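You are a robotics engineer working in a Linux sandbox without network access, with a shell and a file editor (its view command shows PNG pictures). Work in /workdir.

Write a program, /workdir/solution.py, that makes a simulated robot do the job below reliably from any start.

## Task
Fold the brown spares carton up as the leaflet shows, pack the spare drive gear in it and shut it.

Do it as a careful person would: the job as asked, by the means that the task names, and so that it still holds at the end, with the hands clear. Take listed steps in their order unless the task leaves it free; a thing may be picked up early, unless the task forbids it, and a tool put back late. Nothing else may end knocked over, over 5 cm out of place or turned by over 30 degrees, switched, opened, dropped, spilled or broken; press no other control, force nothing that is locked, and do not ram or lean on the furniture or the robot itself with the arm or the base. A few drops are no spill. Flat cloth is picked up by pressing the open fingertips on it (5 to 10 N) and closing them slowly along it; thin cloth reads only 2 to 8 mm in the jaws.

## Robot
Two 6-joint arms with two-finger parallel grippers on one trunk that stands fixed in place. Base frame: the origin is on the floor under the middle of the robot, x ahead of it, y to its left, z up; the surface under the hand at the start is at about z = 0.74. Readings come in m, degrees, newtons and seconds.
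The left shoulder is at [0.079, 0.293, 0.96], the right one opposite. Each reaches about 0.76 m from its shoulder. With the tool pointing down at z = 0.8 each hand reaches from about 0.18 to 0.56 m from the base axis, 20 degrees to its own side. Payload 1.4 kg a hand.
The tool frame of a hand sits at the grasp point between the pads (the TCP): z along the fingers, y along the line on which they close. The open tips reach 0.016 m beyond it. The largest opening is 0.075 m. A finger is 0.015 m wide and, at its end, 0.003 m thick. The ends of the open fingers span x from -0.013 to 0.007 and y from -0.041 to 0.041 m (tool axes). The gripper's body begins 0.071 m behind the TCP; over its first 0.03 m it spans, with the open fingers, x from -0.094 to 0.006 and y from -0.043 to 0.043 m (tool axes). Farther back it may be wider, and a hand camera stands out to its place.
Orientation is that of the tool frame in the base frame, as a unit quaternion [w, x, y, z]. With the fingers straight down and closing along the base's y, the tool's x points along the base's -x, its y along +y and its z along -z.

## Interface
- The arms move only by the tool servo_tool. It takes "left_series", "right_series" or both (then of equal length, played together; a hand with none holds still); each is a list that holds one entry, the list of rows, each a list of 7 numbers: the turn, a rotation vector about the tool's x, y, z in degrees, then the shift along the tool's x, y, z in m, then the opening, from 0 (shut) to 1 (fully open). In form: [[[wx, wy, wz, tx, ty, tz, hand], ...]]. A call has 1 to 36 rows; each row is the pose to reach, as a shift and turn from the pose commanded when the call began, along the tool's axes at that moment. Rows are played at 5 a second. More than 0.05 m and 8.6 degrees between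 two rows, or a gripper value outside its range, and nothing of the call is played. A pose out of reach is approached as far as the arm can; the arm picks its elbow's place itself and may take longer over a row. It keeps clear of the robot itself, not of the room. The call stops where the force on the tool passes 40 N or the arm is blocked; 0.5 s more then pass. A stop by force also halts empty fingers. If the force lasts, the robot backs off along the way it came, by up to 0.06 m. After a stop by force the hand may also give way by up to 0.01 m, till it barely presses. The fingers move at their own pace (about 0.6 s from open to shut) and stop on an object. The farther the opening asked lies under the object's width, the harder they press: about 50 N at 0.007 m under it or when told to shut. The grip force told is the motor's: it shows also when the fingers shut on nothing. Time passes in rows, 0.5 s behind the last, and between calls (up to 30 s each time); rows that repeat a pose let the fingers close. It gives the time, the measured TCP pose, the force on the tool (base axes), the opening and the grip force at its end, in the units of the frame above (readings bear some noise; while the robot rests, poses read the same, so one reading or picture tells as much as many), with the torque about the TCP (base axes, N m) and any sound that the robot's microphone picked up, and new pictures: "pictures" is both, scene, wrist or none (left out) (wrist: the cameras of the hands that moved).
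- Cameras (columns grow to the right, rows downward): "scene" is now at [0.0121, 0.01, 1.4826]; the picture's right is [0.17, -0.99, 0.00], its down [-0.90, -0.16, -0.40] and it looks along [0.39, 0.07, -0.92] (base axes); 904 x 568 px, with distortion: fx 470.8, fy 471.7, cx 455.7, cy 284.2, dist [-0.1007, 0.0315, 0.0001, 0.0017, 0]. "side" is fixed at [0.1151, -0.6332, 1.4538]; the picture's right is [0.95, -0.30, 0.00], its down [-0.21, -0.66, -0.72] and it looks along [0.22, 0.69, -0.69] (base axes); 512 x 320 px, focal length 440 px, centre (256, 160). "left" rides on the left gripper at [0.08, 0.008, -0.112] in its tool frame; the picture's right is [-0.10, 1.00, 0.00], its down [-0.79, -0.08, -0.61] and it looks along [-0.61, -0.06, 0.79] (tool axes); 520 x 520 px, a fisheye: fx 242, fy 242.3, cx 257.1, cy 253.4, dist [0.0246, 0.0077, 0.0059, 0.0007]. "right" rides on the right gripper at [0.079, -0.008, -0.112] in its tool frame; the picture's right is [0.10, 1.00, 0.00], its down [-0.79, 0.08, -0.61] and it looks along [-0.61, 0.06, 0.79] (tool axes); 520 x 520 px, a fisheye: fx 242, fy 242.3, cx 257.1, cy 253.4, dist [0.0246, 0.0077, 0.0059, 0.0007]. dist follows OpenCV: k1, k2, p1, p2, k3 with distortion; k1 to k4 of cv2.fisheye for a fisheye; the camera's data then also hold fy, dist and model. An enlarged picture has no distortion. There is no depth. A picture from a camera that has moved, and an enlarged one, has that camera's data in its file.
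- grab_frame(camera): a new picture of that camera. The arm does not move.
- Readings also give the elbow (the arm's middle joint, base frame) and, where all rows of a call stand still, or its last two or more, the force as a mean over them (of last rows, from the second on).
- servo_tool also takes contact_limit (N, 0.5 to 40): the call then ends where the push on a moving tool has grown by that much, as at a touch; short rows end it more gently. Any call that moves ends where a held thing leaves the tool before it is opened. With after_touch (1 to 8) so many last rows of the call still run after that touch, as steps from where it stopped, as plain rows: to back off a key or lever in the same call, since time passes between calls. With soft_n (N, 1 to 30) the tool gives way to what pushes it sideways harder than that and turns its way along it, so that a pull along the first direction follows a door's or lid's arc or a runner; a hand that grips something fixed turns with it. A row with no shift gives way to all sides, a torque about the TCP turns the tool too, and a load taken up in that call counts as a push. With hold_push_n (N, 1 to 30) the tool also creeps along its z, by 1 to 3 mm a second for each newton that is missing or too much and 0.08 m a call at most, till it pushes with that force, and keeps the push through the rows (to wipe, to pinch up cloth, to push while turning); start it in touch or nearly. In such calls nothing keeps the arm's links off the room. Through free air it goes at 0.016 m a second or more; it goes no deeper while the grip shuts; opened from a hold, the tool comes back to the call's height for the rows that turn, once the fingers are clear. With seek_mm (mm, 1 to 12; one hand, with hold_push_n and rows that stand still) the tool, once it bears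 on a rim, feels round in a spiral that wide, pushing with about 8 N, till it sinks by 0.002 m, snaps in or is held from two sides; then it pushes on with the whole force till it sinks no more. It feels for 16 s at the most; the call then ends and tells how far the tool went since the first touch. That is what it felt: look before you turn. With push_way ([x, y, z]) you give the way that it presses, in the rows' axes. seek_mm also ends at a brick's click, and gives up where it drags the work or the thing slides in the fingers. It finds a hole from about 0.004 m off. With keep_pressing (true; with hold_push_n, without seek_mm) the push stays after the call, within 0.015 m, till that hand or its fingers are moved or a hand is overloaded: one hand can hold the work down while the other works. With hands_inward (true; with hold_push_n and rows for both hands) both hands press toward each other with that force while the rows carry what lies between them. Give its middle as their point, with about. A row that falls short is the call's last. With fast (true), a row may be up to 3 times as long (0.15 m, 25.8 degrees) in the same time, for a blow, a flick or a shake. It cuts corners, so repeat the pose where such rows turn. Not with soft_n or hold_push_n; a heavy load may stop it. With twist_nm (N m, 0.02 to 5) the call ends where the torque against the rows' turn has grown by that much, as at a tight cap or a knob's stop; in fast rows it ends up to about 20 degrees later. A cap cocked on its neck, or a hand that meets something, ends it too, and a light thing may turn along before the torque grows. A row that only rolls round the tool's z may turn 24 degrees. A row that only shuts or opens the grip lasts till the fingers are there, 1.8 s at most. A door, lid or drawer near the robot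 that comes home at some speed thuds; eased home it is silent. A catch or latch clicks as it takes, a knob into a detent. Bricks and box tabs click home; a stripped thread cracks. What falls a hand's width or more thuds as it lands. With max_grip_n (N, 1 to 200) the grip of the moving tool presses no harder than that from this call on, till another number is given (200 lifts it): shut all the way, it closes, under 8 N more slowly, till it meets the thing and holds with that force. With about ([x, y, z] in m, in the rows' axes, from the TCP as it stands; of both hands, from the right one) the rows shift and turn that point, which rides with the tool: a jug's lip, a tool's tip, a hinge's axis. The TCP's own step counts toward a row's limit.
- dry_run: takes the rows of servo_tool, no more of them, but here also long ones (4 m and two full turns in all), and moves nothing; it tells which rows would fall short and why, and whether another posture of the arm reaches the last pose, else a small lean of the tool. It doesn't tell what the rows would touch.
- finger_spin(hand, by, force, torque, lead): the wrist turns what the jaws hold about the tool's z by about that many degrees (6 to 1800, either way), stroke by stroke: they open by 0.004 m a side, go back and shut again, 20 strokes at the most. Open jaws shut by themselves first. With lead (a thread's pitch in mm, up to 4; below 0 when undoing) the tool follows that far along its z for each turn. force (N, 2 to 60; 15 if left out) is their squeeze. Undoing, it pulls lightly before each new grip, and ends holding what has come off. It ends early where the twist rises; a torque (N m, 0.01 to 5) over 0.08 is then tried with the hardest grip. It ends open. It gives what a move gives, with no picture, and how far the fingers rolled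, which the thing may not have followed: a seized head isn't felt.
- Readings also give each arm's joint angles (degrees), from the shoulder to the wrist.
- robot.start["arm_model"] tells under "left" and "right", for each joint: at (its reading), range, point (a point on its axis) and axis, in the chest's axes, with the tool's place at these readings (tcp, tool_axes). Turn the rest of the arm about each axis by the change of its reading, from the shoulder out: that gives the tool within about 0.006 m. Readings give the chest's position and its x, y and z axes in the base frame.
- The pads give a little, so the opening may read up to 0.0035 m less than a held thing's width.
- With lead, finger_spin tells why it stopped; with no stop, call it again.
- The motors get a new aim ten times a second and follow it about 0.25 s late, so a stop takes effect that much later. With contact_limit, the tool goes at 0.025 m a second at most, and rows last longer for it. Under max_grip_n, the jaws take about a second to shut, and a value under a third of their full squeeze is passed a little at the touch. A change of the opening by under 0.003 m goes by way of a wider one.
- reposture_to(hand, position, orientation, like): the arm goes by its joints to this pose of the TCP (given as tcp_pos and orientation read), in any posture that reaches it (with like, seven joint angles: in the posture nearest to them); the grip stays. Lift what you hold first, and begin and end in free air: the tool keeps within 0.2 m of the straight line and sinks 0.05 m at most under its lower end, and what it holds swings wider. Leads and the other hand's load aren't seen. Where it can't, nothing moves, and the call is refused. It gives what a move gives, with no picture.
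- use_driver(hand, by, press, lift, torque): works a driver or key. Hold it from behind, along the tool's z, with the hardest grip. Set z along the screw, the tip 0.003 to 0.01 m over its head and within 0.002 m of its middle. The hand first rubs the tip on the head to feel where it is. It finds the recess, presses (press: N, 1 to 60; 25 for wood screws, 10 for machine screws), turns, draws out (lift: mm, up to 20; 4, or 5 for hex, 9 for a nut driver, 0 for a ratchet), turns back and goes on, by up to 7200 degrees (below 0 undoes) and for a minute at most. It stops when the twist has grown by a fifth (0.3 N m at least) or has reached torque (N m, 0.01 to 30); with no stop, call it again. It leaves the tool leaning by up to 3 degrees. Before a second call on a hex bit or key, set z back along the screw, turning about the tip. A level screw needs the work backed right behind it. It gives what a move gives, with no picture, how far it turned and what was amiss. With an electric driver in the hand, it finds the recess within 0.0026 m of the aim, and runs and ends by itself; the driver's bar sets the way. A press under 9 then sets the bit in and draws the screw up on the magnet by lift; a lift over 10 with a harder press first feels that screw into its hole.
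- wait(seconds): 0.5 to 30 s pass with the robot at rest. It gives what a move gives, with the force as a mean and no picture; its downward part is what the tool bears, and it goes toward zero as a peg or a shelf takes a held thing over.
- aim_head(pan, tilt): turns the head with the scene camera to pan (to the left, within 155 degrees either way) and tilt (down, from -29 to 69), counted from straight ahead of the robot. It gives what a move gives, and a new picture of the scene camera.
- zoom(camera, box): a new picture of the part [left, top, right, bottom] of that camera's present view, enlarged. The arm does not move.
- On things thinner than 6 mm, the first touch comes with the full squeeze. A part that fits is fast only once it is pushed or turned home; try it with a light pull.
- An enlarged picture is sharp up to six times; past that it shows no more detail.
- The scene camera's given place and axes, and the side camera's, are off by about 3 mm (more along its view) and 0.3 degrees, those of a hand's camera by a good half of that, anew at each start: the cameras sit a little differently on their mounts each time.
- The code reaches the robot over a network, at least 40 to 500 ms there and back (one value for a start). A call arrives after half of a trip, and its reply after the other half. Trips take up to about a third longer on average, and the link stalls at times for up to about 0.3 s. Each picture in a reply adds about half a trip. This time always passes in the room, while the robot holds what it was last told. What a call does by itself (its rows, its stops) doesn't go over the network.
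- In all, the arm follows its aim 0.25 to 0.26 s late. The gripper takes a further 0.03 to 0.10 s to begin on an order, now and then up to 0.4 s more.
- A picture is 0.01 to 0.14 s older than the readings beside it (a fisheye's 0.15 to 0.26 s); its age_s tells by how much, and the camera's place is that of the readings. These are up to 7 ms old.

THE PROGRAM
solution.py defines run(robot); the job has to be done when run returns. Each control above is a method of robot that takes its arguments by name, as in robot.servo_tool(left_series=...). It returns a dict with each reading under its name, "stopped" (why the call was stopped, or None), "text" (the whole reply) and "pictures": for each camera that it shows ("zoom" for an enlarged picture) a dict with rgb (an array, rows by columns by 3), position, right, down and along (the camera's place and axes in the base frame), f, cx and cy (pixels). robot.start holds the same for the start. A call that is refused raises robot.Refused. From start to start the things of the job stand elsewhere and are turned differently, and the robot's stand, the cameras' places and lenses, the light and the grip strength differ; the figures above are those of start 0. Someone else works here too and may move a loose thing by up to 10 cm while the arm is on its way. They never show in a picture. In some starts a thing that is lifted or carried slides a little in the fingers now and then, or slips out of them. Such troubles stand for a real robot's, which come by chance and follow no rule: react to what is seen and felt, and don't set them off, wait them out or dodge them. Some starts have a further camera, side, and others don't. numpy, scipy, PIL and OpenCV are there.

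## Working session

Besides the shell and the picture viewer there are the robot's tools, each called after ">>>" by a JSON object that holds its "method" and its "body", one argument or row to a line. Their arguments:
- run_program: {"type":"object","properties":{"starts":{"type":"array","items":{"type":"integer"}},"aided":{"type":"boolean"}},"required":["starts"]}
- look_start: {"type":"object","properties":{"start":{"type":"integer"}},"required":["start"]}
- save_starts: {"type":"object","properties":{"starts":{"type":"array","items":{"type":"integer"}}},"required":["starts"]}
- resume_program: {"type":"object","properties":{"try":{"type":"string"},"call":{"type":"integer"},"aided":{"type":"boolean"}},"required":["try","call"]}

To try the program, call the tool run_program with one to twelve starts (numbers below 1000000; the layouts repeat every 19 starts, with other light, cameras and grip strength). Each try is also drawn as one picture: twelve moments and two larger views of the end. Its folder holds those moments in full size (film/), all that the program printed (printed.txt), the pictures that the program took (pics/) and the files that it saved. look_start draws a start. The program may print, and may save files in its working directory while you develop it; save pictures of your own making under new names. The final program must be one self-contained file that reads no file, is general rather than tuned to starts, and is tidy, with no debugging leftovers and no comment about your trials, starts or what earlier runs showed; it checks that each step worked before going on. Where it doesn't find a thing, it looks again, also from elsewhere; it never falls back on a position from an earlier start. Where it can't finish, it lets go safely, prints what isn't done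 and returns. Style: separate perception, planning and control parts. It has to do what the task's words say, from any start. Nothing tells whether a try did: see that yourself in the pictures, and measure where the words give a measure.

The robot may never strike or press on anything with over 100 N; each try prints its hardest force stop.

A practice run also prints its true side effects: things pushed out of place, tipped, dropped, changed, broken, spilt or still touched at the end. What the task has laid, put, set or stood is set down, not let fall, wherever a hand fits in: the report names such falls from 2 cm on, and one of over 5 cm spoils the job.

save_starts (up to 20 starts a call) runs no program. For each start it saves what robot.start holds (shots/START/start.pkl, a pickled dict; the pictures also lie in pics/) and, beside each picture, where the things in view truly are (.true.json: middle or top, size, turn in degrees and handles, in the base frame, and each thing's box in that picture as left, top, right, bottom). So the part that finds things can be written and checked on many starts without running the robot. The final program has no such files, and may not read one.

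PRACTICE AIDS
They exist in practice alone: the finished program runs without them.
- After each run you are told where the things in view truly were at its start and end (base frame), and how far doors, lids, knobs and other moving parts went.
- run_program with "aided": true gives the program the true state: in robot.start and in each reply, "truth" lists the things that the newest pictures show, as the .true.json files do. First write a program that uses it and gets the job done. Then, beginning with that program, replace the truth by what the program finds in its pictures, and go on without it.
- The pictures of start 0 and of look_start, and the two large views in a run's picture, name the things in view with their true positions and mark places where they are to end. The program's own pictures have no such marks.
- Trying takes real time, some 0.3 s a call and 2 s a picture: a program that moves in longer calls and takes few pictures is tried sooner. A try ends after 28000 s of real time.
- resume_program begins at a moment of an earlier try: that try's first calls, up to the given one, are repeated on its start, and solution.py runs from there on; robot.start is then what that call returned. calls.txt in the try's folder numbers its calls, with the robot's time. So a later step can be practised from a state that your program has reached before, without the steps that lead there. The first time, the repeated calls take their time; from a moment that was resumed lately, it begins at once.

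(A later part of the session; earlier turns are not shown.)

```bash
cd /workdir; cat src/b_perception.py
```

```text
# ================================================================ perception

def sampled(image, pixels):
    pixels = np.asarray(pixels, 'f')
    return cv2.remap(image, pixels[..., 0], pixels[..., 1], cv2.INTER_LINEAR)


def camera_pose(picture):
    axes = np.array([picture['right'], picture['down'], picture['along']]).T
    return pose_of(Rotation.from_matrix(axes).as_matrix(), np.multiply(picture['position'], 1e3))


class View:
    """A picture with its lens, the camera's pose and the point that pose is corrected about."""

    def __init__(self, picture, pose, pivot, doubt):
        self.pose, self.pivot, self.doubt = pose, pivot, np.repeat(doubt, 3).astype(float)
        self.focal = np.array([picture['f'], picture.get('fy', picture['f'])])
        self.middle = np.array([picture['cx'], picture['cy']]) - .5
        self.lens = picture.get('dist')
        rgb = picture['rgb'].astype('f') + 4
        self.red = np.ascontiguousarray(rgb[..., 0])
        soft = cv2.GaussianBlur(rgb, (0, 0), .6)
        self.light = np.ascontiguousarray(soft[..., 0])
        self.warmth = np.log(soft[..., 0] / soft[..., 2])
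        warm = (self.warmth > .25) & (self.light > 70)
        card_warmth = np.median(self.warmth[warm]) if warm.sum() > 500 else .45
        self.card_light = np.median(self.light[warm]) if warm.sum() > 500 else 170.0
        self.warmth += .45 - card_warmth
        self.card = ((self.warmth > .2) & (self.light > .25 * self.card_light)).astype('f')
        self.table = ((self.warmth < -.04) & (self.light > .32 * self.card_light)).astype('f')

    def project(self, points):
        local = (points - self.pose[:3, 3]) @ self.pose[:3, :3]
        across, ahead, k = local[..., :2], local[..., 2:], self.lens
        if k is not None and len(k) == 4:
            radius = np.linalg.norm(across, axis=-1, keepdims=True) + 1e-9
            angle = np.arctan2(radius, ahead)
            flat = across / radius * angle * np.polyval([*k[::-1], 1], angle ** 2)
        else:
            flat = across / np.maximum(ahead, 1)
            if k is not None:
                square = np.minimum((flat ** 2).sum(-1, keepdims=True), 3)
                skew = np.array([k[3], k[2]])
                flat = flat * (np.polyval([k[4], k[1], k[0], 1], square)
                               + 2 * (flat @ skew)[..., None]) + square * skew
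        return flat * self.focal + self.middle

    def correct(self, step):
        self.pose = turn_about(self.pivot, step[3:], step[:3]) @ self.pose
        self.pivot = self.pivot + step[:3]


def first_hits(poses, eye, targets, skip):
    """How far along the way from the eye to each target (1 is there) card is first met."""
    nearest = np.full(len(targets), np.inf)
    for name, pose in poses.items():
        back = np.linalg.inv(pose)
        start, end = carried(back, eye), carried(back, targets)
        for face in (0, CARD):
            share = (face - start[2]) / (end[:, 2] - start[2] + 1e-9)
            hit = within(PANELS[name].outline, start + (end - start) * share[:, None])
            nearest = np.where(hit & (share > 0) & ~skip[name], np.minimum(nearest, share), nearest)
    return nearest


Edges = namedtuple('Edges', 'owner points pixels normals slope band on_card')


def visible_edges(carton, view, names=tuple(PANELS)):
    """The carton's cut edges that this view should show, and how each appears in it."""
    poses, eye = carton.panel_poses(), view.pose[:3, 3]
    owner, points, outward, depth = [], [], [], []
    for name in names:
        pose, (edge, normals) = poses[name], CUT_EDGES[name]
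        facing = unit(eye - carried(pose, edge)) @ pose[:3, 2]
        front = facing[:, None] > 0
        keep = np.abs(facing) > .12
        owner += [list(PANELS).index(name)] * keep.sum()
        points.append(carried(pose, edge + front * Z * CARD)[keep])
        outward.append(normals[keep] @ pose[:3, :3].T)
        depth.append((np.where(front, -CARD, CARD) * pose[:3, 2])[keep])
    owner = np.array(owner, int)
    points, outward, depth = (np.concatenate(part) for part in (points, outward, depth))
    pixels = view.project(points)
    along = view.project(points + np.cross(outward, depth) / CARD) - pixels
    normals = unit(along[:, ::-1] * (1, -1) + 1e-9)
    slope = np.stack([((view.project(points + axis) - pixels) * normals).sum(1)
                      for axis in (X, Y, Z)], 1)
    sign = np.sign((slope * outward).sum(1))[:, None]
    normals, slope = normals * sign, slope * sign
    band = np.maximum((slope * depth).sum(1), 0)
    own = {name: owner == i for i, name in enumerate(PANELS)}
    beside = points + depth * (band[:, None] > 0) + 4 * slope / (slope ** 2).sum(1)[:, None]
    distance = np.linalg.norm(points - eye, axis=1)
    behind = (first_hits(poses, eye, beside, own) - 1) * distance
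    keep = (first_hits(poses, eye, points - outward, own) > 1 - 1 / distance) & (behind > 8)
    keep &= np.isinf(behind) | (band > 1)
    keep &= ((pixels > 8) & (pixels < np.array(view.red.shape[::-1]) - 8)).all(1)
    return Edges(*(part[keep] for part in
                   (owner, points, pixels, normals, slope, band, np.isfinite(behind))))


def edge_strength(view, edges, offsets):
    """How much each edge, moved outward by these pixels, looks like card ending there."""
    def at(image, extra):
        moved = (offsets + np.reshape(extra, (-1, 1)))[..., None]
        return sampled(image, edges.pixels[:, None] + edges.normals[:, None] * moved)

    inside = (at(view.card, -1.5) + at(view.card, -3)) / 2
    beyond = np.where(edges.on_card[:, None], at(view.card, edges.band + 3),
                      (at(view.table, edges.band + 2.5) + at(view.table, edges.band + 4)) / 2)
    drop = (at(view.red, -1) - at(view.red, 1)) / (at(view.light, -2.5) + 20)
    return np.where(np.minimum(inside, beyond) > .7, drop, 0)


def edge_offsets(view, edges, reach):
    """How many pixels outward each edge truly lies, and whether it was found."""
    offsets = np.arange(-reach, reach + .1, .5)
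    strength = edge_strength(view, edges, offsets)
    best = (strength * np.exp(-.35 * (offsets / reach) ** 2)).argmax(1)
    row, inner = np.arange(len(best)), np.clip(best, 1, len(offsets) - 2)
    before, peak, after = (strength[row, inner + i] for i in (-1, 0, 1))
    fine = np.clip((before - after) / np.minimum(before - 2 * peak + after, -1e-6), -1, 1) / 4
    return offsets[inner] + fine * (before * after > 0), (peak > .08) & (best == inner)


Fit = namedtuple('Fit', 'found expected information')


def fit_carton(carton, views, place_doubt, fold_doubts=None, reach=12):
    """Move the carton, the named creases and the cameras, within their doubts, onto the edges seen."""
    fold_doubts = fold_doubts or {}
    first_view = 3 + len(fold_doubts)
    doubt = np.r_[place_doubt, list(fold_doubts.values()), np.ravel([v.doubt for v in views])] + 1e-4
    moved = np.zeros(len(doubt))
    moves_with = {name: np.array([name in lineage(other) for other in PANELS]) for name in fold_doubts}
    for reach in [reach] + [r for r in (30, 20, 12, 8, 5) if r <= reach] + [3, 3]:
        poses, rows, errors, seen = carton.panel_poses(), [], [], []
        for i, view in enumerate(views):
            edges = visible_edges(carton, view)
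            if len(edges.owner) == 0:
                continue
            offsets, found = edge_offsets(view, edges, reach)

            def by_turn(point):
                return np.radians(np.cross(edges.points - point, edges.slope))

            block = np.zeros((len(offsets), len(doubt)))
            block[:, :2], block[:, 2] = edges.slope[:, :2], by_turn(carton.pose[:3, 3])[:, 2]
            for j, name in enumerate(fold_doubts):
                point, axis = carton.crease(name)
                block[:, 3 + j] = (by_turn(carried(poses[name], point)) @ (poses[name][:3, :3] @ axis)
                                   * moves_with[name][edges.owner])
            block[:, first_view + 6 * i:][:, :6] = -np.c_[edges.slope, by_turn(view.pivot)]
            rows.append(block[found])
            errors.append(offsets[found])
            seen.append(np.c_[edges.owner, found])
        if not rows:
            return Fit(dict.fromkeys(PANELS, 0), dict.fromkeys(PANELS, 0), np.diag(0 * doubt))
        rows, errors, seen = np.concatenate(rows), np.concatenate(errors), np.concatenate(seen)
        step = np.zeros(len(doubt))
        for scale in [reach] + [reach / 4] * 5:
            weight = 1 / (1 + ((errors - rows @ step) / scale) ** 2) / max(1, reach / 5) ** 2
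            information = (rows.T * weight) @ rows
            step = np.linalg.solve(information + np.diag(doubt ** -2),
                                   (rows.T * weight) @ errors - moved / doubt ** 2)
        moved += step
        carton.place += step[:3]
        for j, name in enumerate(fold_doubts):
            carton.folds[name] += step[3 + j]
        for i, view in enumerate(views):
            view.correct(step[first_view + 6 * i:][:6])
    matched = seen[seen[:, 1] > 0, 0][np.abs(errors - rows @ step) < 1.5]
    return Fit({name: int((matched == i).sum()) for i, name in enumerate(PANELS)},
               {name: int((seen[:, 0] == i).sum()) for i, name in enumerate(PANELS)}, information)


def table_grid(step, height=0.0, x=(100, 760), y=(-660, 560)):
    xs, ys = np.meshgrid(np.arange(*x, step), np.arange(*y, step))
    return np.stack([xs, ys, 0 * xs + TABLE + height], -1)


def search_blank(view, step=4.0):
    """The place at which the flat blank best covers the card seen, and the share it covers."""
    grid = table_grid(step, CARD)
    pixels = view.project(grid)
    half = int(310 / step)
    card, table = (np.pad(sampled(mask, pixels), half) for mask in (view.card, view.table))
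    best = (-np.inf, None, 0)
    for yaw in range(0, 360, 3):
        shape = np.zeros((2 * half + 1,) * 2, 'f')
        for panel in PANELS.values():
            corners = panel.outline @ rotation(Z * yaw)[:2, :2].T / step + half
            cv2.fillConvexPoly(shape, np.round(corners).astype(int), 1)
        rim = cv2.dilate(shape, np.ones((9, 9))) - shape
        score = cv2.matchTemplate(card - table, shape - rim, cv2.TM_CCORR)
        row, column = np.unravel_index(score.argmax(), score.shape)
        if score[row, column] > best[0]:
            covered = (card[row:, column:][:len(shape), :len(shape)] * shape).sum() / shape.sum()
            best = (score[row, column], (*grid[row, column, :2], yaw), covered)
    return best[1:]


FINGERTIPS = np.array([(5.4, -39.2, 15.5), (5.4, 39.2, 15.5)])


def camera_shift(view, green):
    """How far a hand's camera sits from its drawn place, by where it sees the open fingertips.

    The view has the camera's drawn pose in the tool's axes; green is the brightest
    that each pixel has been, so that only the fingers are dark in it.
    """
    fine = np.arange(-10, 10, .25)
    pixels = view.project(FINGERTIPS)
    for pixel in pixels:
        patch = sampled(green, pixel + np.stack(np.meshgrid(fine, fine), -1))
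        finger, ground = np.percentile(patch[-8:], 15), np.median(patch[:16])
        dark = patch < (finger + ground) / 2
        top = np.argmax(dark.sum(1) >= 6)
        if ground < 1.3 * finger or not 8 < top < 68:
            return np.zeros(3)
        pixel += fine[np.nonzero(dark[top:top + 8])[1]].mean(), fine[top]
    return least_squares(lambda shift: (view.project(FINGERTIPS - shift) - pixels).ravel(), np.zeros(3)).x
```

```bash
cd /workdir; cat src/c_control.py
```

```text
# =================================================================== control

JOINTS = [0, 1, 3, 4, 5, 6]
STIFFNESS = np.array([250, 330, 330, 20, 14, 10]) * 1e3      # N mm a radian
SINK = .07                                                  # mm a newton, unseen by the motors
USUAL_POSTURE = np.array([0, 15, 115, 50, 90, 0.0])
NO_LOAD = np.zeros(6)

# Where a hand is to be, how wide it is open, what force and torque it is to put on
# what it touches, and the fewest rows in which it gets there.
Aim = namedtuple('Aim', 'pose width load rows', defaults=(NO_LOAD, 1))


def tool_reading(reading, name):
    w, *vector = reading[name + '_orientation']
    return pose_of(Rotation.from_quat([*vector, w]).as_matrix(),
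                   np.multiply(reading[name + '_tcp_pos'], 1e3))


class Arm:
    """One arm: its kinematics, and how its true pose differs from the one that is read.

    The errors are an offset and a gain for each joint, and a shift of the base.
    """

    DOUBT = np.array([1, 1.5, 1.5, 3, 3, 4] + [.015] * 5 + [.003] + [1.5] * 3)
    SCATTER = np.array([.7] * 3 + [.2] * 3)

    def __init__(self, name, start):
        model = start['arm_model'][name]
        chest = pose_of(np.transpose(start['chest axes']), np.multiply(start['chest position'], 1e3))
        self.name, self.side = name, 1 if name == 'left' else -1
        self.zero, self.limits = np.array(model['at'])[JOINTS], np.array(model['range'])[JOINTS]
        self.points = carried(chest, np.array(model['point'])[JOINTS] * 1e3)
        self.axes = unit(np.array(model['axis'])[JOINTS] @ chest[:3, :3].T)
        axes = Rotation.from_matrix(np.transpose(model['tool_axes'])).as_matrix()
        self.tool = chest @ pose_of(axes, np.multiply(model['tcp'], 1e3))
        self.errors = np.zeros(len(self.DOUBT))
        self.mount = np.linalg.inv(tool_reading(start, name)) @ camera_pose(start['pictures'][name])
        self.drawn_mount, self.brightest = self.mount, start['pictures'][name]['rgb'][..., 1]
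        self.accept(start)

    def chain(self, joints):
        """The tool's pose and its Jacobian (mm and radians for each radian)."""
        pose, points, axes = np.eye(4), [], []
        for point, axis, angle in zip(self.points, self.axes, joints - self.zero):
            points.append(carried(pose, point))
            axes.append(pose[:3, :3] @ axis)
            pose = pose @ turn_about(point, axis * angle)
        pose = pose @ self.tool
        return pose, np.c_[np.cross(axes, pose[:3, 3] - points), axes].T

    def solve(self, pose, joints=None):
        """The joint angles for a pose, near the given ones; None if it is out of reach."""
        if joints is None:
            way = pose[:3, 3] - self.points[0]
            joints = np.r_[self.axes[0, 2] * np.degrees(np.arctan2(way[1], way[0])), USUAL_POSTURE[1:]]
            joints[5] = rotation_vector(self.chain(joints)[0][:3, :3].T @ pose[:3, :3]) @ (
                self.tool[:3, :3].T @ self.axes[5])
        weight = np.array([1, 1, 1, 200, 200, 200])
        for _ in range(40):
            reached, jacobian = self.chain(joints)
            miss = difference(pose, reached)
            miss = np.r_[miss[:3], np.radians(miss[3:])] * weight
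            if np.linalg.norm(miss) < .02:
                return np.r_[joints[:5], wrapped(joints[5])]
            jacobian = jacobian * weight[:, None]
            step = np.degrees(np.linalg.solve(jacobian.T @ jacobian + 10 * np.eye(6), jacobian.T @ miss))
            joints = joints + step * min(1, 20 / np.abs(step).max())
        return None

    def margin(self, joints):
        if joints is None:
            return -np.inf
        return np.minimum(joints - self.limits[:, 0], self.limits[:, 1] - joints).min()

    def bias(self, joints, errors=None):
        errors = self.errors if errors is None else errors
        return errors[:6] + errors[6:12] * (joints - USUAL_POSTURE)

    def true_pose(self, joints, errors=None):
        errors = self.errors if errors is None else errors
        pose = self.chain(joints + self.bias(joints, errors))[0]
        return nudged(pose, np.r_[errors[12:], 0, 0, 0])

    def joints_for(self, aim, near=None):
        """The joint angles to command so that the soft arm truly is at the aim, with its load."""
        joints = self.solve(nudged(aim.pose, np.r_[-self.errors[12:], 0, 0, 0]), near)
        if joints is None:
            return None
        give = np.degrees(self.chain(joints)[1].T @ aim.load / STIFFNESS)
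        return joints - self.bias(joints - self.bias(joints)) + give

    def reaches(self, aim, margin=3):
        return self.margin(self.joints_for(aim)) > margin

    def read(self, reading):
        rough = np.array(reading[self.name + '_joint angles'])[JOINTS]
        exact = self.solve(tool_reading(reading, self.name), rough)
        self.joints = rough if exact is None else exact
        self.width = reading[self.name + '_width'] * 1e3
        self.felt = np.array(reading[self.name + '_force'])

    def accept(self, reading):
        """Take the pose that is read as the one commanded."""
        self.read(reading)
        self.commanded = self.joints
        self.aim = Aim(self.pose, min(self.width, OPEN))

    @property
    def pose(self):
        return self.true_pose(self.joints)

    def correct(self, shift):
        """Take in that the hand truly is this far from where it was thought to be."""
        self.errors[12:] += shift
        self.aim = self.aim._replace(pose=nudged(self.aim.pose, np.r_[shift, 0, 0, 0]))

    def line_to(self, aims, stride, twist):
        """Rows (joints, width) along straight lines through the aims."""
        rows, last, joints = [], self.aim, self.commanded
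        for aim in aims:
            step = difference(aim.pose, last.pose)
            count = int(np.ceil(max(np.linalg.norm(step[:3]) / stride,
                                    np.linalg.norm(step[3:]) / twist, aim.rows) - 1e-6))
            for share in np.arange(1, count + 1) / count:
                between = Aim(nudged(last.pose, step * share), aim.width,
                              last.load + (aim.load - last.load) * share)
                joints = self.joints_for(between, joints)
                if self.margin(joints) < 0:
                    raise Trouble(f'the {self.name} hand cannot reach where it is needed')
                rows.append((joints, aim.width))
            last = aim
        return rows

    def swing_to(self, aim):
        """Rows that take the joints straight to an aim."""
        goal = self.joints_for(aim)
        if self.margin(goal) < 0:
            raise Trouble(f'the {self.name} hand cannot reach where it is needed')
        return [(goal, aim.width)]

    def playable(self, rows):
        """The rows as (joints, pose to command, width), split where a step is too long."""
        result, joints, pose = [], self.commanded, self.chain(self.commanded)[0]
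        for goal, width in rows:
            count = 1
            while True:
                path = [joints + (goal - joints) * (i + 1) / count for i in range(count)]
                poses = [self.chain(between)[0] for between in path]
                steps = np.array([difference(b, a) for a, b in zip([pose] + poses, poses)])
                excess = max(np.linalg.norm(steps[:, :3], axis=1).max() / 48,
                             np.linalg.norm(steps[:, 3:], axis=1).max() / 8.3)
                if excess < 1:
                    break
                count = max(count + 1, int(count * excess))
            result += [(q, p, width) for q, p in zip(path, poses)]
            joints, pose = goal, poses[-1]
        return result


class Head:
    """The scene camera and the error of its given pose."""

    DOUBT = np.array([4.0] * 3 + [.35] * 3)
    SCATTER = np.array([.3] * 3 + [.02] * 3)
    mount = np.eye(4)

    def __init__(self):
        self.errors = np.zeros(6)

    def true_pose(self, given, errors=None):
        return nudged(given, self.errors if errors is None else errors)


# What an observer read, where its camera truly was in the carton's axes, how sure
# that is, and which of the carton's resting places it belongs to.
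Sighting = namedtuple('Sighting', 'observer reading camera weight epoch')


def calibrate(observers, sightings, places):
    """Find the observers' errors and the carton's places that explain the sightings best."""
    ends = np.cumsum([len(observer.DOUBT) for observer in observers])
    doubt = np.concatenate([observer.DOUBT for observer in observers] + [(20, 20, 5)] * len(places))
    base = np.r_[np.zeros(ends[-1]), np.ravel(places)]

    def misses(scaled):
        *errors, moved = np.split(base + scaled * doubt, ends)
        result = [scaled]
        for seen in sightings:
            camera = Carton(moved.reshape(-1, 3)[seen.epoch]).pose @ seen.camera
            believed = seen.observer.true_pose(seen.reading, errors[observers.index(seen.observer)])
            result.append(seen.weight @ difference(camera @ np.linalg.inv(seen.observer.mount), believed))
        return np.concatenate(result)

    start = np.r_[np.concatenate([o.errors / o.DOUBT for o in observers]), np.zeros(3 * len(places))]
    best = least_squares(misses, start, loss='soft_l1', f_scale=2.5, max_nfev=7)
    *errors, moved = np.split(base + best.x * doubt, ends)
    for observer, found in zip(observers, errors):
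        observer.errors = found
    return list(moved.reshape(-1, 3)), best.fun[len(doubt):].reshape(-1, 6)


class Rig:
    """The two arms and the cameras, moved and read in true coordinates."""

    def __init__(self, robot):
        self.robot, self.reading = robot, robot.start
        self.left, self.right = (Arm(name, robot.start) for name in ('left', 'right'))
        self.arms, self.head = (self.left, self.right), Head()
        self.scene = robot.start['pictures']['scene']

    def note(self, reading):
        self.reading = reading
        for arm in self.arms:
            arm.read(reading)

    def play(self, rows, aims, settle=0, **options):
        tracks = {arm: arm.playable(track) for arm, track in rows.items()}
        length = max(map(len, tracks.values())) + settle
        tracks = {arm: track + track[-1:] * (length - len(track)) for arm, track in tracks.items()}
        done = 0
        while done < length:
            series = {}
            for arm, track in tracks.items():
                back, series[arm] = np.linalg.inv(arm.chain(arm.commanded)[0]), []
                for _, pose, width in track[done:done + 36]:
                    step = difference(back @ pose, np.eye(4))
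                    if np.linalg.norm(step[3:]) > 160:
                        break
                    series[arm].append([*step[3:], *step[:3] / 1e3, np.clip(width / OPEN, 0, 1)])
            count = min(map(len, series.values()))
            done += count
            last_call = {key: value for key, value in options.items() if key != 'pictures' or done == length}
            self.note(self.robot.servo_tool(
                **{arm.name + '_series': [np.array(s[:count]).tolist()] for arm, s in series.items()},
                **last_call))
            if self.reading['stopped'] or 'short by' in self.reading['text']:
                for arm in tracks:
                    arm.accept(self.reading)
                raise Trouble('a move was cut short')
            for arm, track in tracks.items():
                arm.commanded = track[done - 1][0]
        for arm, aim in aims.items():
            arm.aim = aim

    def move(self, paths, stride=30, twist=7.5, **options):
        """Take each hand along straight lines through its aims."""
        self.play({arm: arm.line_to(aims, stride, twist) for arm, aims in paths.items()},
                  {arm: aims[-1] for arm, aims in paths.items()}, **options)

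    def swing(self, aims, **options):
        """Take each hand to its aim by its joints, through free air."""
        self.play({arm: arm.swing_to(aim) for arm, aim in aims.items()}, aims, **options)

    def feel_for(self, aims):
        """Lower fingertips to aims that lie on a surface, and take its height as they find it."""
        self.move({arm: [raised(aim, 7)] for arm, aim in aims.items()})
        free = {arm: arm.felt[2] for arm in aims}
        seeking = list(aims)
        for depth in (2.5, 5.5, 8.5, 12):
            self.move({arm: [raised(aims[arm], -depth)] for arm in seeking}, stride=6)
            for arm in list(seeking):
                push = arm.felt[2] - free[arm]
                above = lowest_tip(arm.pose, arm.width)[2] - lowest_tip(aims[arm].pose, aims[arm].width)[2]
                if push > 3 and above > 1 - depth:
                    arm.correct(-Z * (above + SINK * push))
                    print('   touch', arm.name, round(above + SINK * push, 1), round(push, 1))
                    seeking.remove(arm)
            if not seeking:
                return free
        raise Trouble('the table is not where it was seen')

    def hand_view(self, arm, doubt=(1.0, .25)):
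        """The picture of a hand's camera that came with the last move."""
        picture = self.reading['pictures'][arm.name]
        return View(picture, arm.pose @ arm.mount, arm.pose[:3, 3], doubt)

    def scene_view(self, picture, doubt=(.5, .05)):
        given = camera_pose(picture)
        pose = self.head.true_pose(given)
        return View(picture, pose, pose[:3, 3], doubt)

    def look(self):
        self.scene = self.robot.grab_frame(camera='scene')['pictures']['scene']
        return self.scene_view(self.scene)

    def look_closely(self, point, span):
        """An enlarged picture of the scene camera, about span wide around a point."""
        view = self.scene_view(self.scene)
        size = np.array(view.red.shape[::-1])
        half = size / size[0] * span / 2 * view.focal[0] / np.linalg.norm(point - view.pose[:3, 3])
        middle = np.clip(view.project(point), half, size - half)
        box = [int(v) for v in np.r_[middle - half, middle + half]]
        return self.scene_view(self.robot.zoom(camera='scene', box=box)['pictures']['zoom'])

    def check_mount(self, arm):
        """Correct the place of a hand's camera with a picture taken with the fingers open."""
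        picture = self.reading['pictures'][arm.name]
        arm.brightest = np.maximum(arm.brightest, picture['rgb'][..., 1])
        shift = camera_shift(View(picture, arm.drawn_mount, None, (0, 0)), arm.brightest.astype('f'))
        arm.mount = nudged(arm.drawn_mount, np.r_[shift, 0, 0, 0])
```

```bash
cd /workdir; cat src/d_planning.py
```

```text
# ================================================================== planning

TIP = 15.5
BODY = 172          # a hand has to stay this far ahead of the robot's axis


def attitude(camera, lean=(0, 0)):
    """A hand's axes: its camera towards this bearing, its wrist leaning so far to x and y."""
    up = unit(np.r_[np.tan(np.radians(lean)), 1])
    axis = np.cross(Z, up)
    tilt = np.degrees(np.arccos(up[2])) / max(np.linalg.norm(axis), 1e-9)
    return rotation(axis * tilt) @ rotation(Z * camera) @ np.diag([1.0, -1, -1])


def looking(eye, target, bearing):
    """The pose of a camera at eye that looks at target, the picture's top towards bearing."""
    along = unit(target - eye)
    right = unit(np.cross(along, np.r_[cos_sin(bearing), 0]))
    return pose_of(np.c_[right, np.cross(along, right), along], eye)


class Site:
    """The carton's axes as the plans use them: x always towards the robot.

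    With the lid on the robot's left these are mirrored, and the arms swap parts.
    """

    def __init__(self, carton):
        self.near = 1 if cos_sin(carton.place[2])[0] < 0 else -1
        self.pose = carton.pose @ np.diag([self.near, 1, 1, 1])

    def aim(self, tip, axes, width, finger=None, force=(0, 0, 0), rows=1):
        """The aim that has a fingertip's lowest pad corner at tip.

        finger says to which side that finger lies; without it tip is between the two.
        """
        side = 0 if finger is None else np.sign(axes[:, 1] @ finger)
        corner = .5 - 5 * np.clip(axes[2, 0] / .1, -1, 1)
        place = tip - axes @ (corner, side * width / 2, TIP)
        pose = self.pose @ pose_of(axes * (1, self.near, 1), place)
        force = self.pose[:3, :3] @ force
        return Aim(pose, width, np.r_[force, np.cross(carried(self.pose, tip) - pose[:3, 3], force)], rows)

    def local(self, point):
        return carried(np.linalg.inv(self.pose), point)


def raised(aim, height, width=None):
    return Aim(nudged(aim.pose, np.r_[Z * height, 0, 0, 0]), aim.width if width is None else width)


def lowest_tip(pose, width):
    corners = [(x, y * (width / 2 + thick), TIP) for x in (-4.5, 5.5) for y in (1, -1) for thick in (0, 2)]
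    corners = carried(pose, corners)
    return corners[corners[:, 2].argmin()]


def parking(arm):
    axes = attitude(180 + 45 * arm.side, (0, 0))
    return Aim(pose_of(axes, (270, 430 * arm.side, TABLE + 170)), OPEN)


def towards_base(arm, point):
    way = arm.points[0] - point
    return np.degrees(np.arctan2(way[1], way[0]))


def hovering_aim(arm, place, turn, least_lean):
    """The most upright open hand at this place, leaning towards its base as far as needed."""
    bearing = towards_base(arm, place)
    for lean in np.arange(least_lean, 46, 5):
        aim = Aim(pose_of(attitude(bearing + turn, lean * np.array(cos_sin(bearing))), place), OPEN)
        if is_possible(arm, aim):
            return aim
    return None


def is_possible(arm, aim):
    """Whether the arm reaches the aim at ease and clear of the robot's body."""
    joints = arm.joints_for(aim)
    if arm.margin(joints) < 5 or joints[2] < 30:
        return False
    hand = [(x, y * (aim.width / 2 + 26), -57) for x in (-70, 6) for y in (1, -1)]
    hand += [(x, y, -85) for x in (-94, 6) for y in (-43, 43)] + [(95, 0, -115)]
    return carried(arm.chain(joints)[0], hand)[:, 0].min() > BODY


# Places on the blank's front and back edges that two hands can take it between.
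GRIP_EDGES = [((0, -175.5), (0, 275.3))] + [
    pair for s in (1, -1) for pair in (((s * 103, -117.3), (s * 103, 117.3)),
                                       ((s * 50, -178.3), (s * -45, 275.3)))]


def edge_grip(place, edges, end, stance, gap=0.0, force=(0, 0, 0)):
    """The aim that has a pad at the blank's front (end -1) or back (end 1) edge."""
    x, y = edges[end > 0]
    camera, lean_x, lean_y = stance
    return Site(Carton(place)).aim((x, y + end * gap, 0), attitude(camera, (lean_x, end * lean_y)),
                                   45, end * Y, force)


def slide_plan(place, goal, arms, choices):
    """How to slide the blank to the goal, or as far as can be: its places, the edges, the stances."""
    step = np.r_[goal[:2] - place[:2], wrapped(goal[2] - place[2])]
    leans = ((0, 10), (-12, 10), (-22, 10), (10, 15), (20, 20), (32, 25))

    def stances(places, edges, end):
        for camera in (0, 180):
            ends = [next(((camera, *lean) for lean in leans
                          if is_possible(arms[end], edge_grip(at, edges, end, (camera, *lean)))), None)
                    for at in (places[0], places[-1])]
            if all(ends):
                return np.linspace(*ends, len(places))
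        return None

    for share in (1, .6, .3):
        count = 2 + int(share * (np.linalg.norm(step[:2]) + 4 * abs(step[2])) / 45)
        places = np.linspace(place, place + step * share, count)
        for edges in choices:
            chosen = {end: stances(places, edges, end) for end in arms}
            if all(stance is not None for stance in chosen.values()):
                return places, edges, chosen
    raise Trouble('the blank lies where the hands cannot take it')


class Hinge:
    """A place along a crease, in the site's axes, for fingers that fold its panel."""

    def __init__(self, point, way, up=Z):
        self.point, self.way, self.up = np.array(point, float), way, up

    def axes(self, angle):
        """The way along the panel and the way that it is folded on, at this angle."""
        cos, sin = cos_sin(angle)
        return cos * self.way + sin * self.up, cos * self.up - sin * self.way

    def outside(self, angle, radius, clear=0.0):
        along, onward = self.axes(angle)
        return self.point + along * radius - onward * (CARD / 2 + clear)


class Pinch:
    """One hand starts a fold on the table.

    One fingertip presses the card down behind the crease, the other pad takes the
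    panel by its edge, and the hand tilts about the first.
    """

    CLEAR = 9
    LEVEL = -3.8
    PRESS = 23

    def __init__(self, site, hinge, span, behind, camera):
        self.site, self.hinge, self.span, self.behind, self.camera = site, hinge, span + behind, behind, camera

    def at(self, tilt, gap, press=0.0, rows=1):
        way = self.hinge.way
        axes = rotation(np.cross(way, Z) * tilt) @ attitude(self.camera)
        heel = self.hinge.point - way * (self.behind + 3) + Z * (CARD / 2 - SINK * press)
        return self.site.aim(heel, axes, gap + 6, -way, -Z * press, rows)._replace(width=gap)

    def touching(self):
        return self.at(-2.4, self.span + self.CLEAR)

    def pressing(self):
        return self.at(self.LEVEL, self.span + self.CLEAR, self.PRESS, 3)

    def shut(self, gap, tilts):
        return [self.at(tilt, gap, self.PRESS)._replace(width=gap - 9) for tilt in tilts]

    def release(self, tilt, gap):
        return [self.at(tilt, gap + 3, 6, 2), raised(self.at(tilt, gap + self.CLEAR), 3),
                raised(self.at(tilt / 2, OPEN), 14), raised(self.touching(), 85, OPEN)]


class Scoop:
    """The stroke with which one pad takes a half-raised panel by its edge and bends it over."""

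    def __init__(self, site, hinge, length, moment, axes, width=40):
        self.site, self.hinge, self.length, self.moment = site, hinge, length, moment
        self.axes, self.width = axes, width

    def at(self, angle, overlap, share=1.0, clear=0.0):
        """The pad reaches so far past the panel's edge; once the panel is upright, its tip bears on it."""
        along, onward = self.hinge.axes(angle)
        if angle < 90:
            tip = self.hinge.outside(angle, self.length) - Z * overlap + self.hinge.way * (clear - overlap / 20)
            force = self.moment / self.length * onward - np.interp(angle, (30, 70), (4, 0)) * along
        else:
            tip = self.hinge.outside(angle, self.length - overlap, clear)
            force = self.moment / (self.length - overlap) * onward
        return self.site.aim(tip, self.axes, self.width, self.hinge.way, share * force)

    def overlap(self, rest):
        return min(18, self.length * cos_sin(rest)[1] - 3)

    def ready(self, rest):
        return self.at(rest, self.overlap(rest), 0, 10)

    def bend(self, rest, top):
        first = self.overlap(rest)
        angles = np.linspace(rest, top, round((top - rest) / 11))
        return ([self.at(rest, first, .3), self.at(rest, first)]
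                + [self.at(angle, np.interp(angle, (55, 85), (first, 18))) for angle in angles])

    def release(self, top):
        path = [self.at(angle, 18, 0) for angle in np.linspace(top - 10, 55, 6)]
        return path + [raised(path[-1], 70)]


class Ear:
    """The strokes that fold an ear of a standing side."""

    def __init__(self, site, s, end):
        self.site, self.s, self.end = site, s, end
        self.hinge = Hinge((s * 76.5, end * 58.2, 0), end * Y, -s * X)

    def clamp(self, angle, width, height=30, rows=1):
        """The ear's top edge between the pads; they keep the side upright while they turn the ear."""
        along = self.hinge.axes(angle)[0]
        axes = attitude(np.degrees(np.arctan2(along[1], along[0])), 10 * along[:2])
        tip = self.hinge.point + along * 46 + Z * height + self.s * X * height / 12
        return self.site.aim(tip, axes, width, rows=rows)

    def pushing(self, tip, width, finger=None, force=(0, 0, 0)):
        return self.site.aim(tip, attitude(self.end * 90, (0, self.end * 30)), width, finger, force)

    def sweep(self):
        """The way on which the inner finger takes the ear round to its side."""
        path = []
        for angle, clear in ((10, 14), (40, 10), (60, 12), (80, 13), (100, 13), (120, 11), (140, 6), (155, 2)):
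            tip = self.hinge.outside(angle, 32, clear) + Z * np.interp(angle, (40, 100), (28, 37))
            path.append(self.pushing(tip, max(0, 88 - self.s * tip[0]), -self.s * X,
                                     self.hinge.axes(angle)[1] * min(2.2, angle / 30)))
        return path

    def pinch(self, width):
        return self.pushing(np.array([self.s * 76.5, self.end * 30, 36]), width)


class FrontWall:
    """The strokes that stand the front wall up and roll the inner wall over the ears.

    The hand leans outward, so that its outer finger's pad is a ramp.
    """

    LEAN = 42

    def __init__(self, site):
        self.site, self.foot = site, Hinge((10, -61.5, CARD / 2), -Y)

    def at(self, tip, lean, width, force=(0, 0, 0), rows=1):
        return self.site.aim(tip, attitude(0, (0, -lean)), width, -Y, force, rows)

    def ramp(self, hinge, angle, length, overlap):
        """Where the tip is while the pad reaches so far past a panel's edge."""
        if angle > 90 - self.LEAN:
            return hinge.outside(angle, length - overlap)
        return hinge.outside(angle, length) - overlap * hinge.axes(90 - self.LEAN)[0]

    def curl(self, rest):
        """Take the inner wall by its edge, break the front crease and bend the inner wall over."""
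        overlap = min(16, (52 * cos_sin(rest)[1] - 5) / cos_sin(self.LEAN)[0])
        path = []
        for wall, inner, force in ((0, rest, (0, 0)), (10, 35, (2, 3)), (25, 42, (3, 2)), (40, 48, (4, 0)),
                                   (34, 75, (5, -1)), (20, 105, (4, -3)), (8, 135, (3, -4)), (2, 160, (2, -5))):
            ridge = Hinge(self.foot.point + 62 * self.foot.axes(wall)[0], -Y)
            tip = self.ramp(ridge, wall + inner, 52, np.interp(inner, (48, 105), (overlap, 16)))
            path.append(self.at(tip, self.LEAN, 70, (0, *force), 2))
        ready = self.at(self.ramp(Hinge((10, -123.4, CARD / 2), -Y), rest, 52, overlap) - 14 * Y, self.LEAN, 70)
        return [ready] + path

    def uncurl(self):
        return [self.at(np.array([10, y, z]), self.LEAN, 70) for y, z in ((-105, 45), (-130, 55), (-150, 45))]

    def stand(self, rest):
        """Get under the front wall's ridge and push the wall upright."""
        overlap = min(14, (62 * cos_sin(rest)[1] - 4) / cos_sin(self.LEAN)[0])
        path = [self.at(self.ramp(self.foot, rest, 63.5, overlap) - 14 * Y, self.LEAN, 70)]
        for angle in (rest, *np.linspace(rest + 8, 88, 8)):
            tip = self.ramp(self.foot, angle, 63.5, np.interp(angle, (45, 85), (overlap, 17)))
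            path.append(self.at(tip, self.LEAN, 70, self.foot.axes(angle)[1] * 3 * (angle > rest), 2))
        return path

    def roll(self):
        """The outer finger keeps the wall upright while the inner one takes the inner wall down."""
        return [self.at(self.foot.outside(90, height), lean, width, Y * push) for height, lean, width, push in (
            (46, 42, 62, 2), (46, 42, 54, 2), (46, 42, 47, 2), (46, 40, 40, 2), (46, 20, 40, 1), (46, 0, 40, 0),
            (38, 0, 37, 0), (30, 0, 33, 0), (24, 0, 28, 0), (20, 0, 22, 0), (18, 0, 16, 0), (18, 0, 10, 0))]
```

```bash
cd /workdir; cat src/e_job.py; cat src/z_harness.py; cat src/zz_exp.py
```

```text
# =================================================================== the job

class Job:
    def __init__(self, robot):
        self.rig = Rig(robot)
        self.carton = None
        self.sightings, self.places = [], []

    @property
    def site(self):
        return Site(self.carton)

    @property
    def front(self):
        """The arm at the front wall's end of the carton."""
        return self.rig.left if self.site.near > 0 else self.rig.right

    @property
    def back(self):
        """The arm at the lid's end of the carton."""
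        return self.rig.right if self.site.near > 0 else self.rig.left

    def park(self):
        self.rig.swing({arm: parking(arm) for arm in self.rig.arms}, settle=1)

    def find_blank(self):
        view = self.rig.look()
        place, covered = search_blank(view)
        if covered < .5:
            raise Trouble('the flat carton is not to be seen')
        self.carton = Carton(place)
        fit_carton(self.carton, [view], (20, 20, 5), reach=8)

    def sight(self, observer, view, reading, reach):
        """Keep for the calibration where this picture shows its camera to be."""
        fit = fit_carton(self.carton.copy(), [view], (0, 0, 0), reach=reach)
        if sum(fit.found.values()) < 60:
            return
        spread = np.linalg.inv(fit.information[3:, 3:] + np.diag(view.doubt ** -2)) + np.diag(observer.SCATTER ** 2)
        camera = np.linalg.inv(self.carton.pose) @ view.pose
        weight = np.linalg.cholesky(np.linalg.inv(spread)).T
        self.sightings.append(Sighting(observer, reading, camera, weight, len(self.places) - 1))

    def calibrate(self, postures):
        """Look at the flat blank from these postures and learn the arms' errors from it."""
        rig = self.rig
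        known = bool(self.sightings)
        self.places.append(self.carton.place.copy())
        view = rig.scene_view(rig.scene, (6, .6))
        self.sight(rig.head, view, camera_pose(rig.scene), 5)
        for aims in postures:
            rig.swing(aims, settle=1, pictures='wrist')
            for arm in aims:
                rig.check_mount(arm)
                self.sight(arm, rig.hand_view(arm, (12, 5)), arm.joints, 12 if known else 30)
        self.places, misses = calibrate([*rig.arms, rig.head], self.sightings, self.places)
        self.carton.place = self.places[-1].copy()
        for arm in rig.arms:
            arm.aim = Aim(arm.true_pose(arm.commanded), arm.aim.width)
        print('calibration', np.abs(misses).max(1), [(a.errors[:6], a.errors[12:], a.mount[:3, 3]) for a in rig.arms], rig.head.errors, self.carton.place)

    def survey(self):
        self.park()
        self.rig.robot.aim_head(pan=0, tilt=66)
        self.find_blank()
        middle = carried(self.carton.pose, Y * 50)
        postures = []
        for turn, lean in ((70, 0), (-70, 15)):
            aims = {}
            for arm in self.rig.arms:
                for away in range(140, 400, 40):
                    tip = np.array([np.clip(middle[0], 300, 350), middle[1] + arm.side * away, TABLE + 120])
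                    aims[arm] = hovering_aim(arm, tip, turn * arm.side, lean)
                    if aims[arm]:
                        break
            postures.append({arm: aim for arm, aim in aims.items() if aim})
        self.calibrate(postures)

    def slide(self, goal, choices):
        """Take the blank between the two hands' pads and, with the tips just off the table, move it."""
        rig, arms = self.rig, {-1: self.front, 1: self.back}
        places, edges, stances = slide_plan(self.carton.place, goal, arms, choices)

        def grips(i, gap=0.0, squeeze=0.0, height=0.0):
            aims = {arm: edge_grip(places[i], edges, end, stances[end][i], gap, -end * squeeze * Y)
                    for end, arm in arms.items()}
            return {arm: raised(aim, height)._replace(load=aim.load, rows=2) for arm, aim in aims.items()}

        def follow(*steps):
            rig.move({arm: [aims[arm] for aims in steps] for arm in arms.values()}, stride=15)

        rig.swing(grips(0, 7, 0, 70))
        rig.feel_for(grips(0, 7))
        follow(grips(0, 7), grips(0, 0, 2), grips(0, 0, 6))
        say('squeezed', *[tipinfo(self.site, arm) for arm in arms.values()])
        follow(*[grips(i, 0, 6, 7) for i in range(len(places))])
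        say('moved', *[tipinfo(Site(Carton(places[-1])), arm) for arm in arms.values()])
        follow(grips(-1, 0, 4, 4), grips(-1, 2, 0, 4), grips(-1, 12, 0, 6), grips(-1, 12, 0, 70))
        self.carton.place = places[-1]

    def bring_to(self, ahead, choices, find):
        """Slide the carton until it lies squarely in front of the robot, so far ahead."""
        goal = np.array([ahead, 0, 90 + 90 * self.site.near])
        for _ in range(6):
            miss = self.carton.place - goal
            if abs(miss[0]) < 7 and abs(miss[1]) < 20 and abs(wrapped(miss[2])) < 4:
                return
            self.slide(goal, choices)
            self.park()
            find()
            say('slid', self.carton.place)
        raise Trouble('the carton does not slide to where it can be folded')

    def arrange(self):
        self.bring_to(300, GRIP_EDGES, self.find_blank)
        site = self.site
        postures = []
        for x, y, camera, lean in ((-30, 120, 145, (-10, 10)), (0, 130, 90, (0, 0)), (30, 110, 0, (5, 20)), (-60, 100, 90, (-12, 25)), (20, 120, -40, (-15, 15))):
            postures.append({self.back: site.aim((x, y + 30, 90), attitude(camera - 15, lean), OPEN),
                             self.front: site.aim((x, -y, 90), attitude(15 - camera, np.multiply(lean, (1, -1))), OPEN)})
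        self.calibrate(postures)
        self.observe()

    def observe(self, loose=()):
        """Look at the carton with the hands out of the way; the loose creases may have turned."""
        self.park()
        view = self.rig.look_closely(carried(self.carton.pose, Y * 40), 560)
        dump(self, view)
        fit = fit_carton(self.carton, [view], (8, 8, 3), dict.fromkeys(loose, 10), reach=20)
        say('seen', self.carton.place, {k: round(self.carton.folds[k]) for k in loose})

    def hold(self, arm, spot, axes, force, width=0):
        """Pin the carton to the table with the fingertips."""
        def pressing(share):
            return self.site.aim((*spot, CARD + SINK * share * force[2]), axes, width, None,
                                 np.multiply(force, (share > .9, share > .9, share)), 2 if share else 1)

        self.rig.swing({arm: raised(pressing(0), 85)})
        self.rig.move({arm: [raised(pressing(0), 6), pressing(0), pressing(.6), pressing(1)]}, settle=1)

    def withdraw(self, arm, height=85):
        rest = raised(arm.aim, 2)._replace(rows=2)
        self.rig.move({arm: [rest, raised(rest, height)]})

    def break_crease(self, name, arm, hinge, length, camera, behind=5):
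        """Pinch a panel up from the table until it stays raised enough to get a finger under it."""
        rig = self.rig
        for _ in range(6):
            rest = self.carton.folds[name]
            if rest > 15:
                return rest
            pinch = Pinch(self.site, hinge, length * cos_sin(rest)[0], behind, camera)
            rig.swing({arm: raised(pinch.touching(), 85)})
            rig.feel_for({arm: pinch.touching()})
            rig.move({arm: [pinch.pressing()]})
            rig.move({arm: pinch.shut(pinch.span, [pinch.LEVEL])}, max_grip_n=13 if rest < 5 else 10, settle=4)
            say('shut', arm.width)
            rig.move({arm: pinch.shut(arm.width, np.linspace(3, 31, 5))})
            say('tilted', arm.width)
            rig.move({arm: pinch.release(31, arm.width)})
            self.carton.folds[name] += 10
            self.observe([name])
        raise Trouble('a panel does not come up from the table')

    def raise_side(self, s):
        rig, worker, holder = self.rig, self.front, self.back
        side = 'side', s * self.site.near
        rest = self.break_crease(side, worker, Hinge((s * 76.5, 10, CARD / 2), s * X), 55, -90)
        scoop = Scoop(self.site, Hinge((s * 76.5, -35, CARD / 2), s * X), 55, 175,
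                      attitude(-90, (3 * s, -12)))
        rig.swing({worker: raised(scoop.ready(rest), 85)})
        if s < 0:
            self.hold(holder, (30, 48), attitude(-60, (5, 25)), (-4, 0, -25))
        else:
            self.hold(holder, (-10, 48), attitude(0, (10, 25)), (4, 0, -25))
        rig.move({worker: [scoop.ready(rest)]})
        rig.move({worker: scoop.bend(rest, 145)}, settle=3)
        say('bent', tipinfo(self.site, worker))
        rig.move({worker: scoop.release(145)})
        self.withdraw(holder)
        self.carton.folds[side] = 70
        self.observe([side])

    def far_side(self):
        self.raise_side(-1)

    def near_side(self):
        self.bring_to(348, GRIP_EDGES[:1], self.observe)
        self.raise_side(1)

    def fold_ear(self, s, end):
        rig, site = self.rig, self.site
        worker, holder = (self.front, self.back) if end < 0 else (self.back, self.front)
        ear = Ear(site, s, end)
        rig.swing({worker: ear.clamp(-20, 70, 90)})
        self.hold(holder, (5, -end * 88), attitude(end * 60, (-11, -end * 19)), (0, 0, -24), 60)
        rig.move({worker: [ear.clamp(-20, 70), ear.clamp(-20, 0)]}, settle=4, max_grip_n=25)
        say('clamped', tipinfo(site, worker))
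        rig.move({worker: [ear.clamp(angle, 0) for angle in np.linspace(-20, 58, 12)[1:]]}, settle=1)
        say('turned', tipinfo(site, worker))
        path = ear.sweep()
        rig.move({worker: [ear.clamp(45, 25, rows=2), ear.clamp(35, 25, 75), raised(path[0], 40)]})
        say('let go')
        for part in (path[:3], path[3:5], path[5:]):
            rig.move({worker: part}, stride=12)
            say('sweep', tipinfo(site, worker))
        rig.move({worker: [ear.pinch(12), ear.pinch(0)]}, settle=4)
        say('pinch', tipinfo(site, worker))
        rig.move({worker: [ear.pinch(30)._replace(rows=2), raised(ear.pinch(30), 75)]})
        say('off')
        self.withdraw(holder)

    def front_ears(self):
        for s in (-1, 1):
            self.fold_ear(s, -1)

    def back_ears(self):
        for s in (-1, 1):
            self.fold_ear(s, 1)


    def crease_front(self):
        self.observe()
        self.break_crease('inner wall', self.front, Hinge((10, -123.4, CARD / 2), -Y), 52, 0, 1)

    def front_wall(self):
        rig, worker, holder = self.rig, self.front, self.back
        wall = FrontWall(self.site)
        path = wall.curl(self.carton.folds['inner wall'])
        rig.swing({worker: raised(path[0], 80)})
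        self.hold(holder, HOLD[0], attitude(*HOLD[1]), (0, -4, -25))
        rig.move({worker: path[:1]})
        for part in (path[1:3], path[3:5], path[5:7], path[7:]):
            rig.move({worker: part})
            say('curl', tipinfo(self.site, worker))
        path = wall.stand(10)
        rig.move({worker: wall.uncurl() + path[:1]})
        say('uncurled')
        for part in (path[1:4], path[4:7], path[7:]):
            rig.move({worker: part})
            say('stand', tipinfo(self.site, worker))
        path = wall.roll()
        for part in (path[:4], path[4:6], path[6:8], path[8:10], path[10:]):
            rig.move({worker: part}, max_grip_n=40)
            say('roll', tipinfo(self.site, worker))
        self.withdraw(holder)
        rig.move({worker: [path[-1]._replace(width=0)]}, settle=4)
        say('pinched', tipinfo(self.site, worker))
        rig.move({worker: [path[-1]._replace(width=30, rows=2)]})
        say('opened')
        rig.move({worker: [raised(path[-1], 80, 30)]})
        say('up')

HOLD = (0, 25), (-60, (0, 35))
# ---- development harness (not part of the final program)
import pickle, glob, os, time, traceback
np.set_printoptions(precision=1, suppress=True, linewidth=200)
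SHORT={'left front ear':'LFE','right front ear':'RFE','left back ear':'LBE','right back ear':'RBE','left side':'LS','right side':'RS','front wall':'FW','wall top':'WT','inner wall':'IW','back wall':'BW','lid':'LID','lid flap':'FL','left lid wing':'LW','right lid wing':'RW'}
KEY={'LFE':('front ear',-1),'RFE':('front ear',1),'LBE':('back ear',-1),'RBE':('back ear',1),'LS':('side',-1),'RS':('side',1),'FW':'front wall','WT':'wall top','IW':'inner wall','BW':'back wall','LID':'lid','FL':'flap','LW':('wing',-1),'RW':('wing',1)}
class Spy:
    def __init__(s,robot,calls=0): s.r=robot; s.calls=calls; s.start=robot.start; s.Refused=robot.Refused; s.T={}; s.take(robot.start); s.record=[]
    def take(s,r):
        if 'clock' in r: s.last=r
        for t in r.get('truth',[]) or []: s.T[t['name']]=t
    def __getattr__(s,k):
        def call(**kw):
            r=getattr(s.r,k)(**kw); s.calls+=1
            if k!='dry_run':
                s.take(r)
                extra=[l for l in r['text'].split('\n') if not l.startswith(('stops so','left_','right_','clock','chest','head pan','truth')) and 'joints allow' not in l and l.strip() and 'picture' not in l]
                if extra and k=='servo_tool' or r.get('stopped'): print('  NOTE',s.calls,r.get('stopped'),[e[:160] for e in extra])
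            return r
        return call
    def folds(s): return {v:s.T['brown spares carton '+k]['now'] for k,v in SHORT.items() if 'brown spares carton '+k in s.T}
    def truth(s):
        c=s.T.get('brown spares carton')
        return (f"{np.array(c['centre'])*1e3} {c['yaw']} t{c['tilt']} " if c else '')+' '.join(f'{k}={v:.0f}' for k,v in s.folds().items() if abs(v)>.5)
SPY=None
SAID={}
def say(*a):
    c=SPY.T.get('brown spares carton'); now={k:round(v) for k,v in SPY.folds().items()}
    if c: now['@']=tuple(int(round(v*1e3)) for v in c['centre'])+(round(c['yaw'])%360,c['tilt'])
    full=a[0].startswith(('CHECK','FAIL'))
    print(f"[{SPY.calls}]",*a,'|',*[f'{k}={v}' for k,v in now.items() if (v if full else SAID.get(k,0)!=v)],flush=True); SAID.update(now)
def tipinfo(site,arm): return f"tip {site.local(lowest_tip(arm.pose,arm.width))} off {site.pose[:3,:3].T@(arm.pose[:3,3]-arm.aim.pose[:3,3])} F {site.pose[:3,:3].T@arm.felt} w {arm.width:.1f}"
def dump(job,view):
    with open(f'view{SPY.calls:03d}.pkl','wb') as f: pickle.dump((view.picture,view.pose,view.pivot,job.carton.place,job.carton.folds,SPY.folds(),SPY.T),f)
_vinit=View.__init__
def vinit(s,picture,*a,**k): _vinit(s,picture,*a,**k); s.picture=picture
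View.__init__=vinit
class Pk(pickle.Pickler):
    def persistent_id(s,o): return 'robot' if isinstance(o,Spy) else None
    def reducer_override(s,o):
        if isinstance(o,type) and globals().get(o.__name__) is o and o.__module__==Arm.__module__: return eval,(f'__import__("builtins").DEVG["{o.__name__}"]',)
        return NotImplemented
class Up(pickle.Unpickler):
    def persistent_load(s,k): return SPY
import builtins; builtins.DEVG=globals()
def mark(r): return f"{r['clock']:.1f}_{r['left_tcp_pos'][0]:.3f}_{r['right_tcp_pos'][1]:.3f}"
def checkpoint(job,index,name):
    SPY.wait(seconds=.5); r=SPY.last
    with open(f'/workdir/state/{mark(r)}.pkl','wb') as f: Pk(f).dump((job,index,SPY.calls,SPY.T,np.r_[r['clock'],r['left_tcp_pos'],r['right_tcp_pos']]))
    say('CHECKPOINT after',name,'call',SPY.calls)
LOG=[]
_play=Rig.play
def play(self,rows,aims,**kw):
    try: _play(self,rows,aims,**kw)
    finally:
        for a in self.arms: LOG.append((a.name,a in rows,a.commanded,a.joints,np.degrees(0)+a.chain(a.joints)[1],a.felt,np.array(self.reading[a.name+'_ft_torque'])))
Rig.play=play
def run(robot):
    global SPY
    SPY=Spy(robot); first=0
    if robot.start['clock']>1:
        r=robot.start; key=np.r_[r['clock'],r['left_tcp_pos'],r['right_tcp_pos']]
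        fs=sorted(glob.glob('/workdir/state/*.pkl'),key=lambda f:(round(np.abs((np.array(os.path.basename(f)[:-4].split('_'),float)-key[[0,1,5]])*[.002,1,1]).sum(),4),-os.path.getmtime(f)))
        job,first,SPY.calls,T,k=Up(open(fs[0],'rb')).load(); SPY.T={**T,**SPY.T}; print('resumed',fs[0],(k-key)*1e3)
    else: job=Job(SPY)
    try:
        for i,name in list(enumerate(STAGES))[first:]:
            t=time.process_time(); (getattr(job,name)() if hasattr(job,name) else globals()[name](job)); print(f'  cpu {time.process_time()-t:.1f}'); checkpoint(job,i+1,name)
    except Exception as e: say('FAILED',repr(e),[f'{f.name}:{f.lineno}' for f in traceback.extract_tb(e.__traceback__)])
    pickle.dump(LOG,open('log.pkl','wb'))
def press_sides(job):
    self=job; rig, worker, holder = self.rig, self.front, self.back
    for s,top in ((-1,160),(1,168)):
        side = 'side', s * self.site.near; rest=71
        scoop = Scoop(self.site, Hinge((s * 76.5, -30, CARD / 2), s * X), 55, 175, attitude(-90, (3 * s, -8)))
        rig.swing({worker: raised(scoop.ready(rest), 85)})
        if s < 0: self.hold(holder, (30, 48), attitude(-60, (5, 25)), (-4, 0, -25))
        else: self.hold(holder, (-10, 48), attitude(0, (10, 25)), (4, 0, -25))
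        rig.move({worker: [scoop.ready(rest)]})
        rig.move({worker: scoop.bend(rest, 145)}); say('bent', tipinfo(self.site, worker))
        for a in np.linspace(145,top,4)[1:]:
            rig.move({worker: [scoop.at(a,18)]}); say('bent', a, tipinfo(self.site, worker))
        rig.move({worker: scoop.release(top)}); say('released')
        self.withdraw(holder)
        self.carton.folds[side] = 85
        self.observe([side])
STAGES=['survey','arrange','far_side','near_side','press_sides']
```

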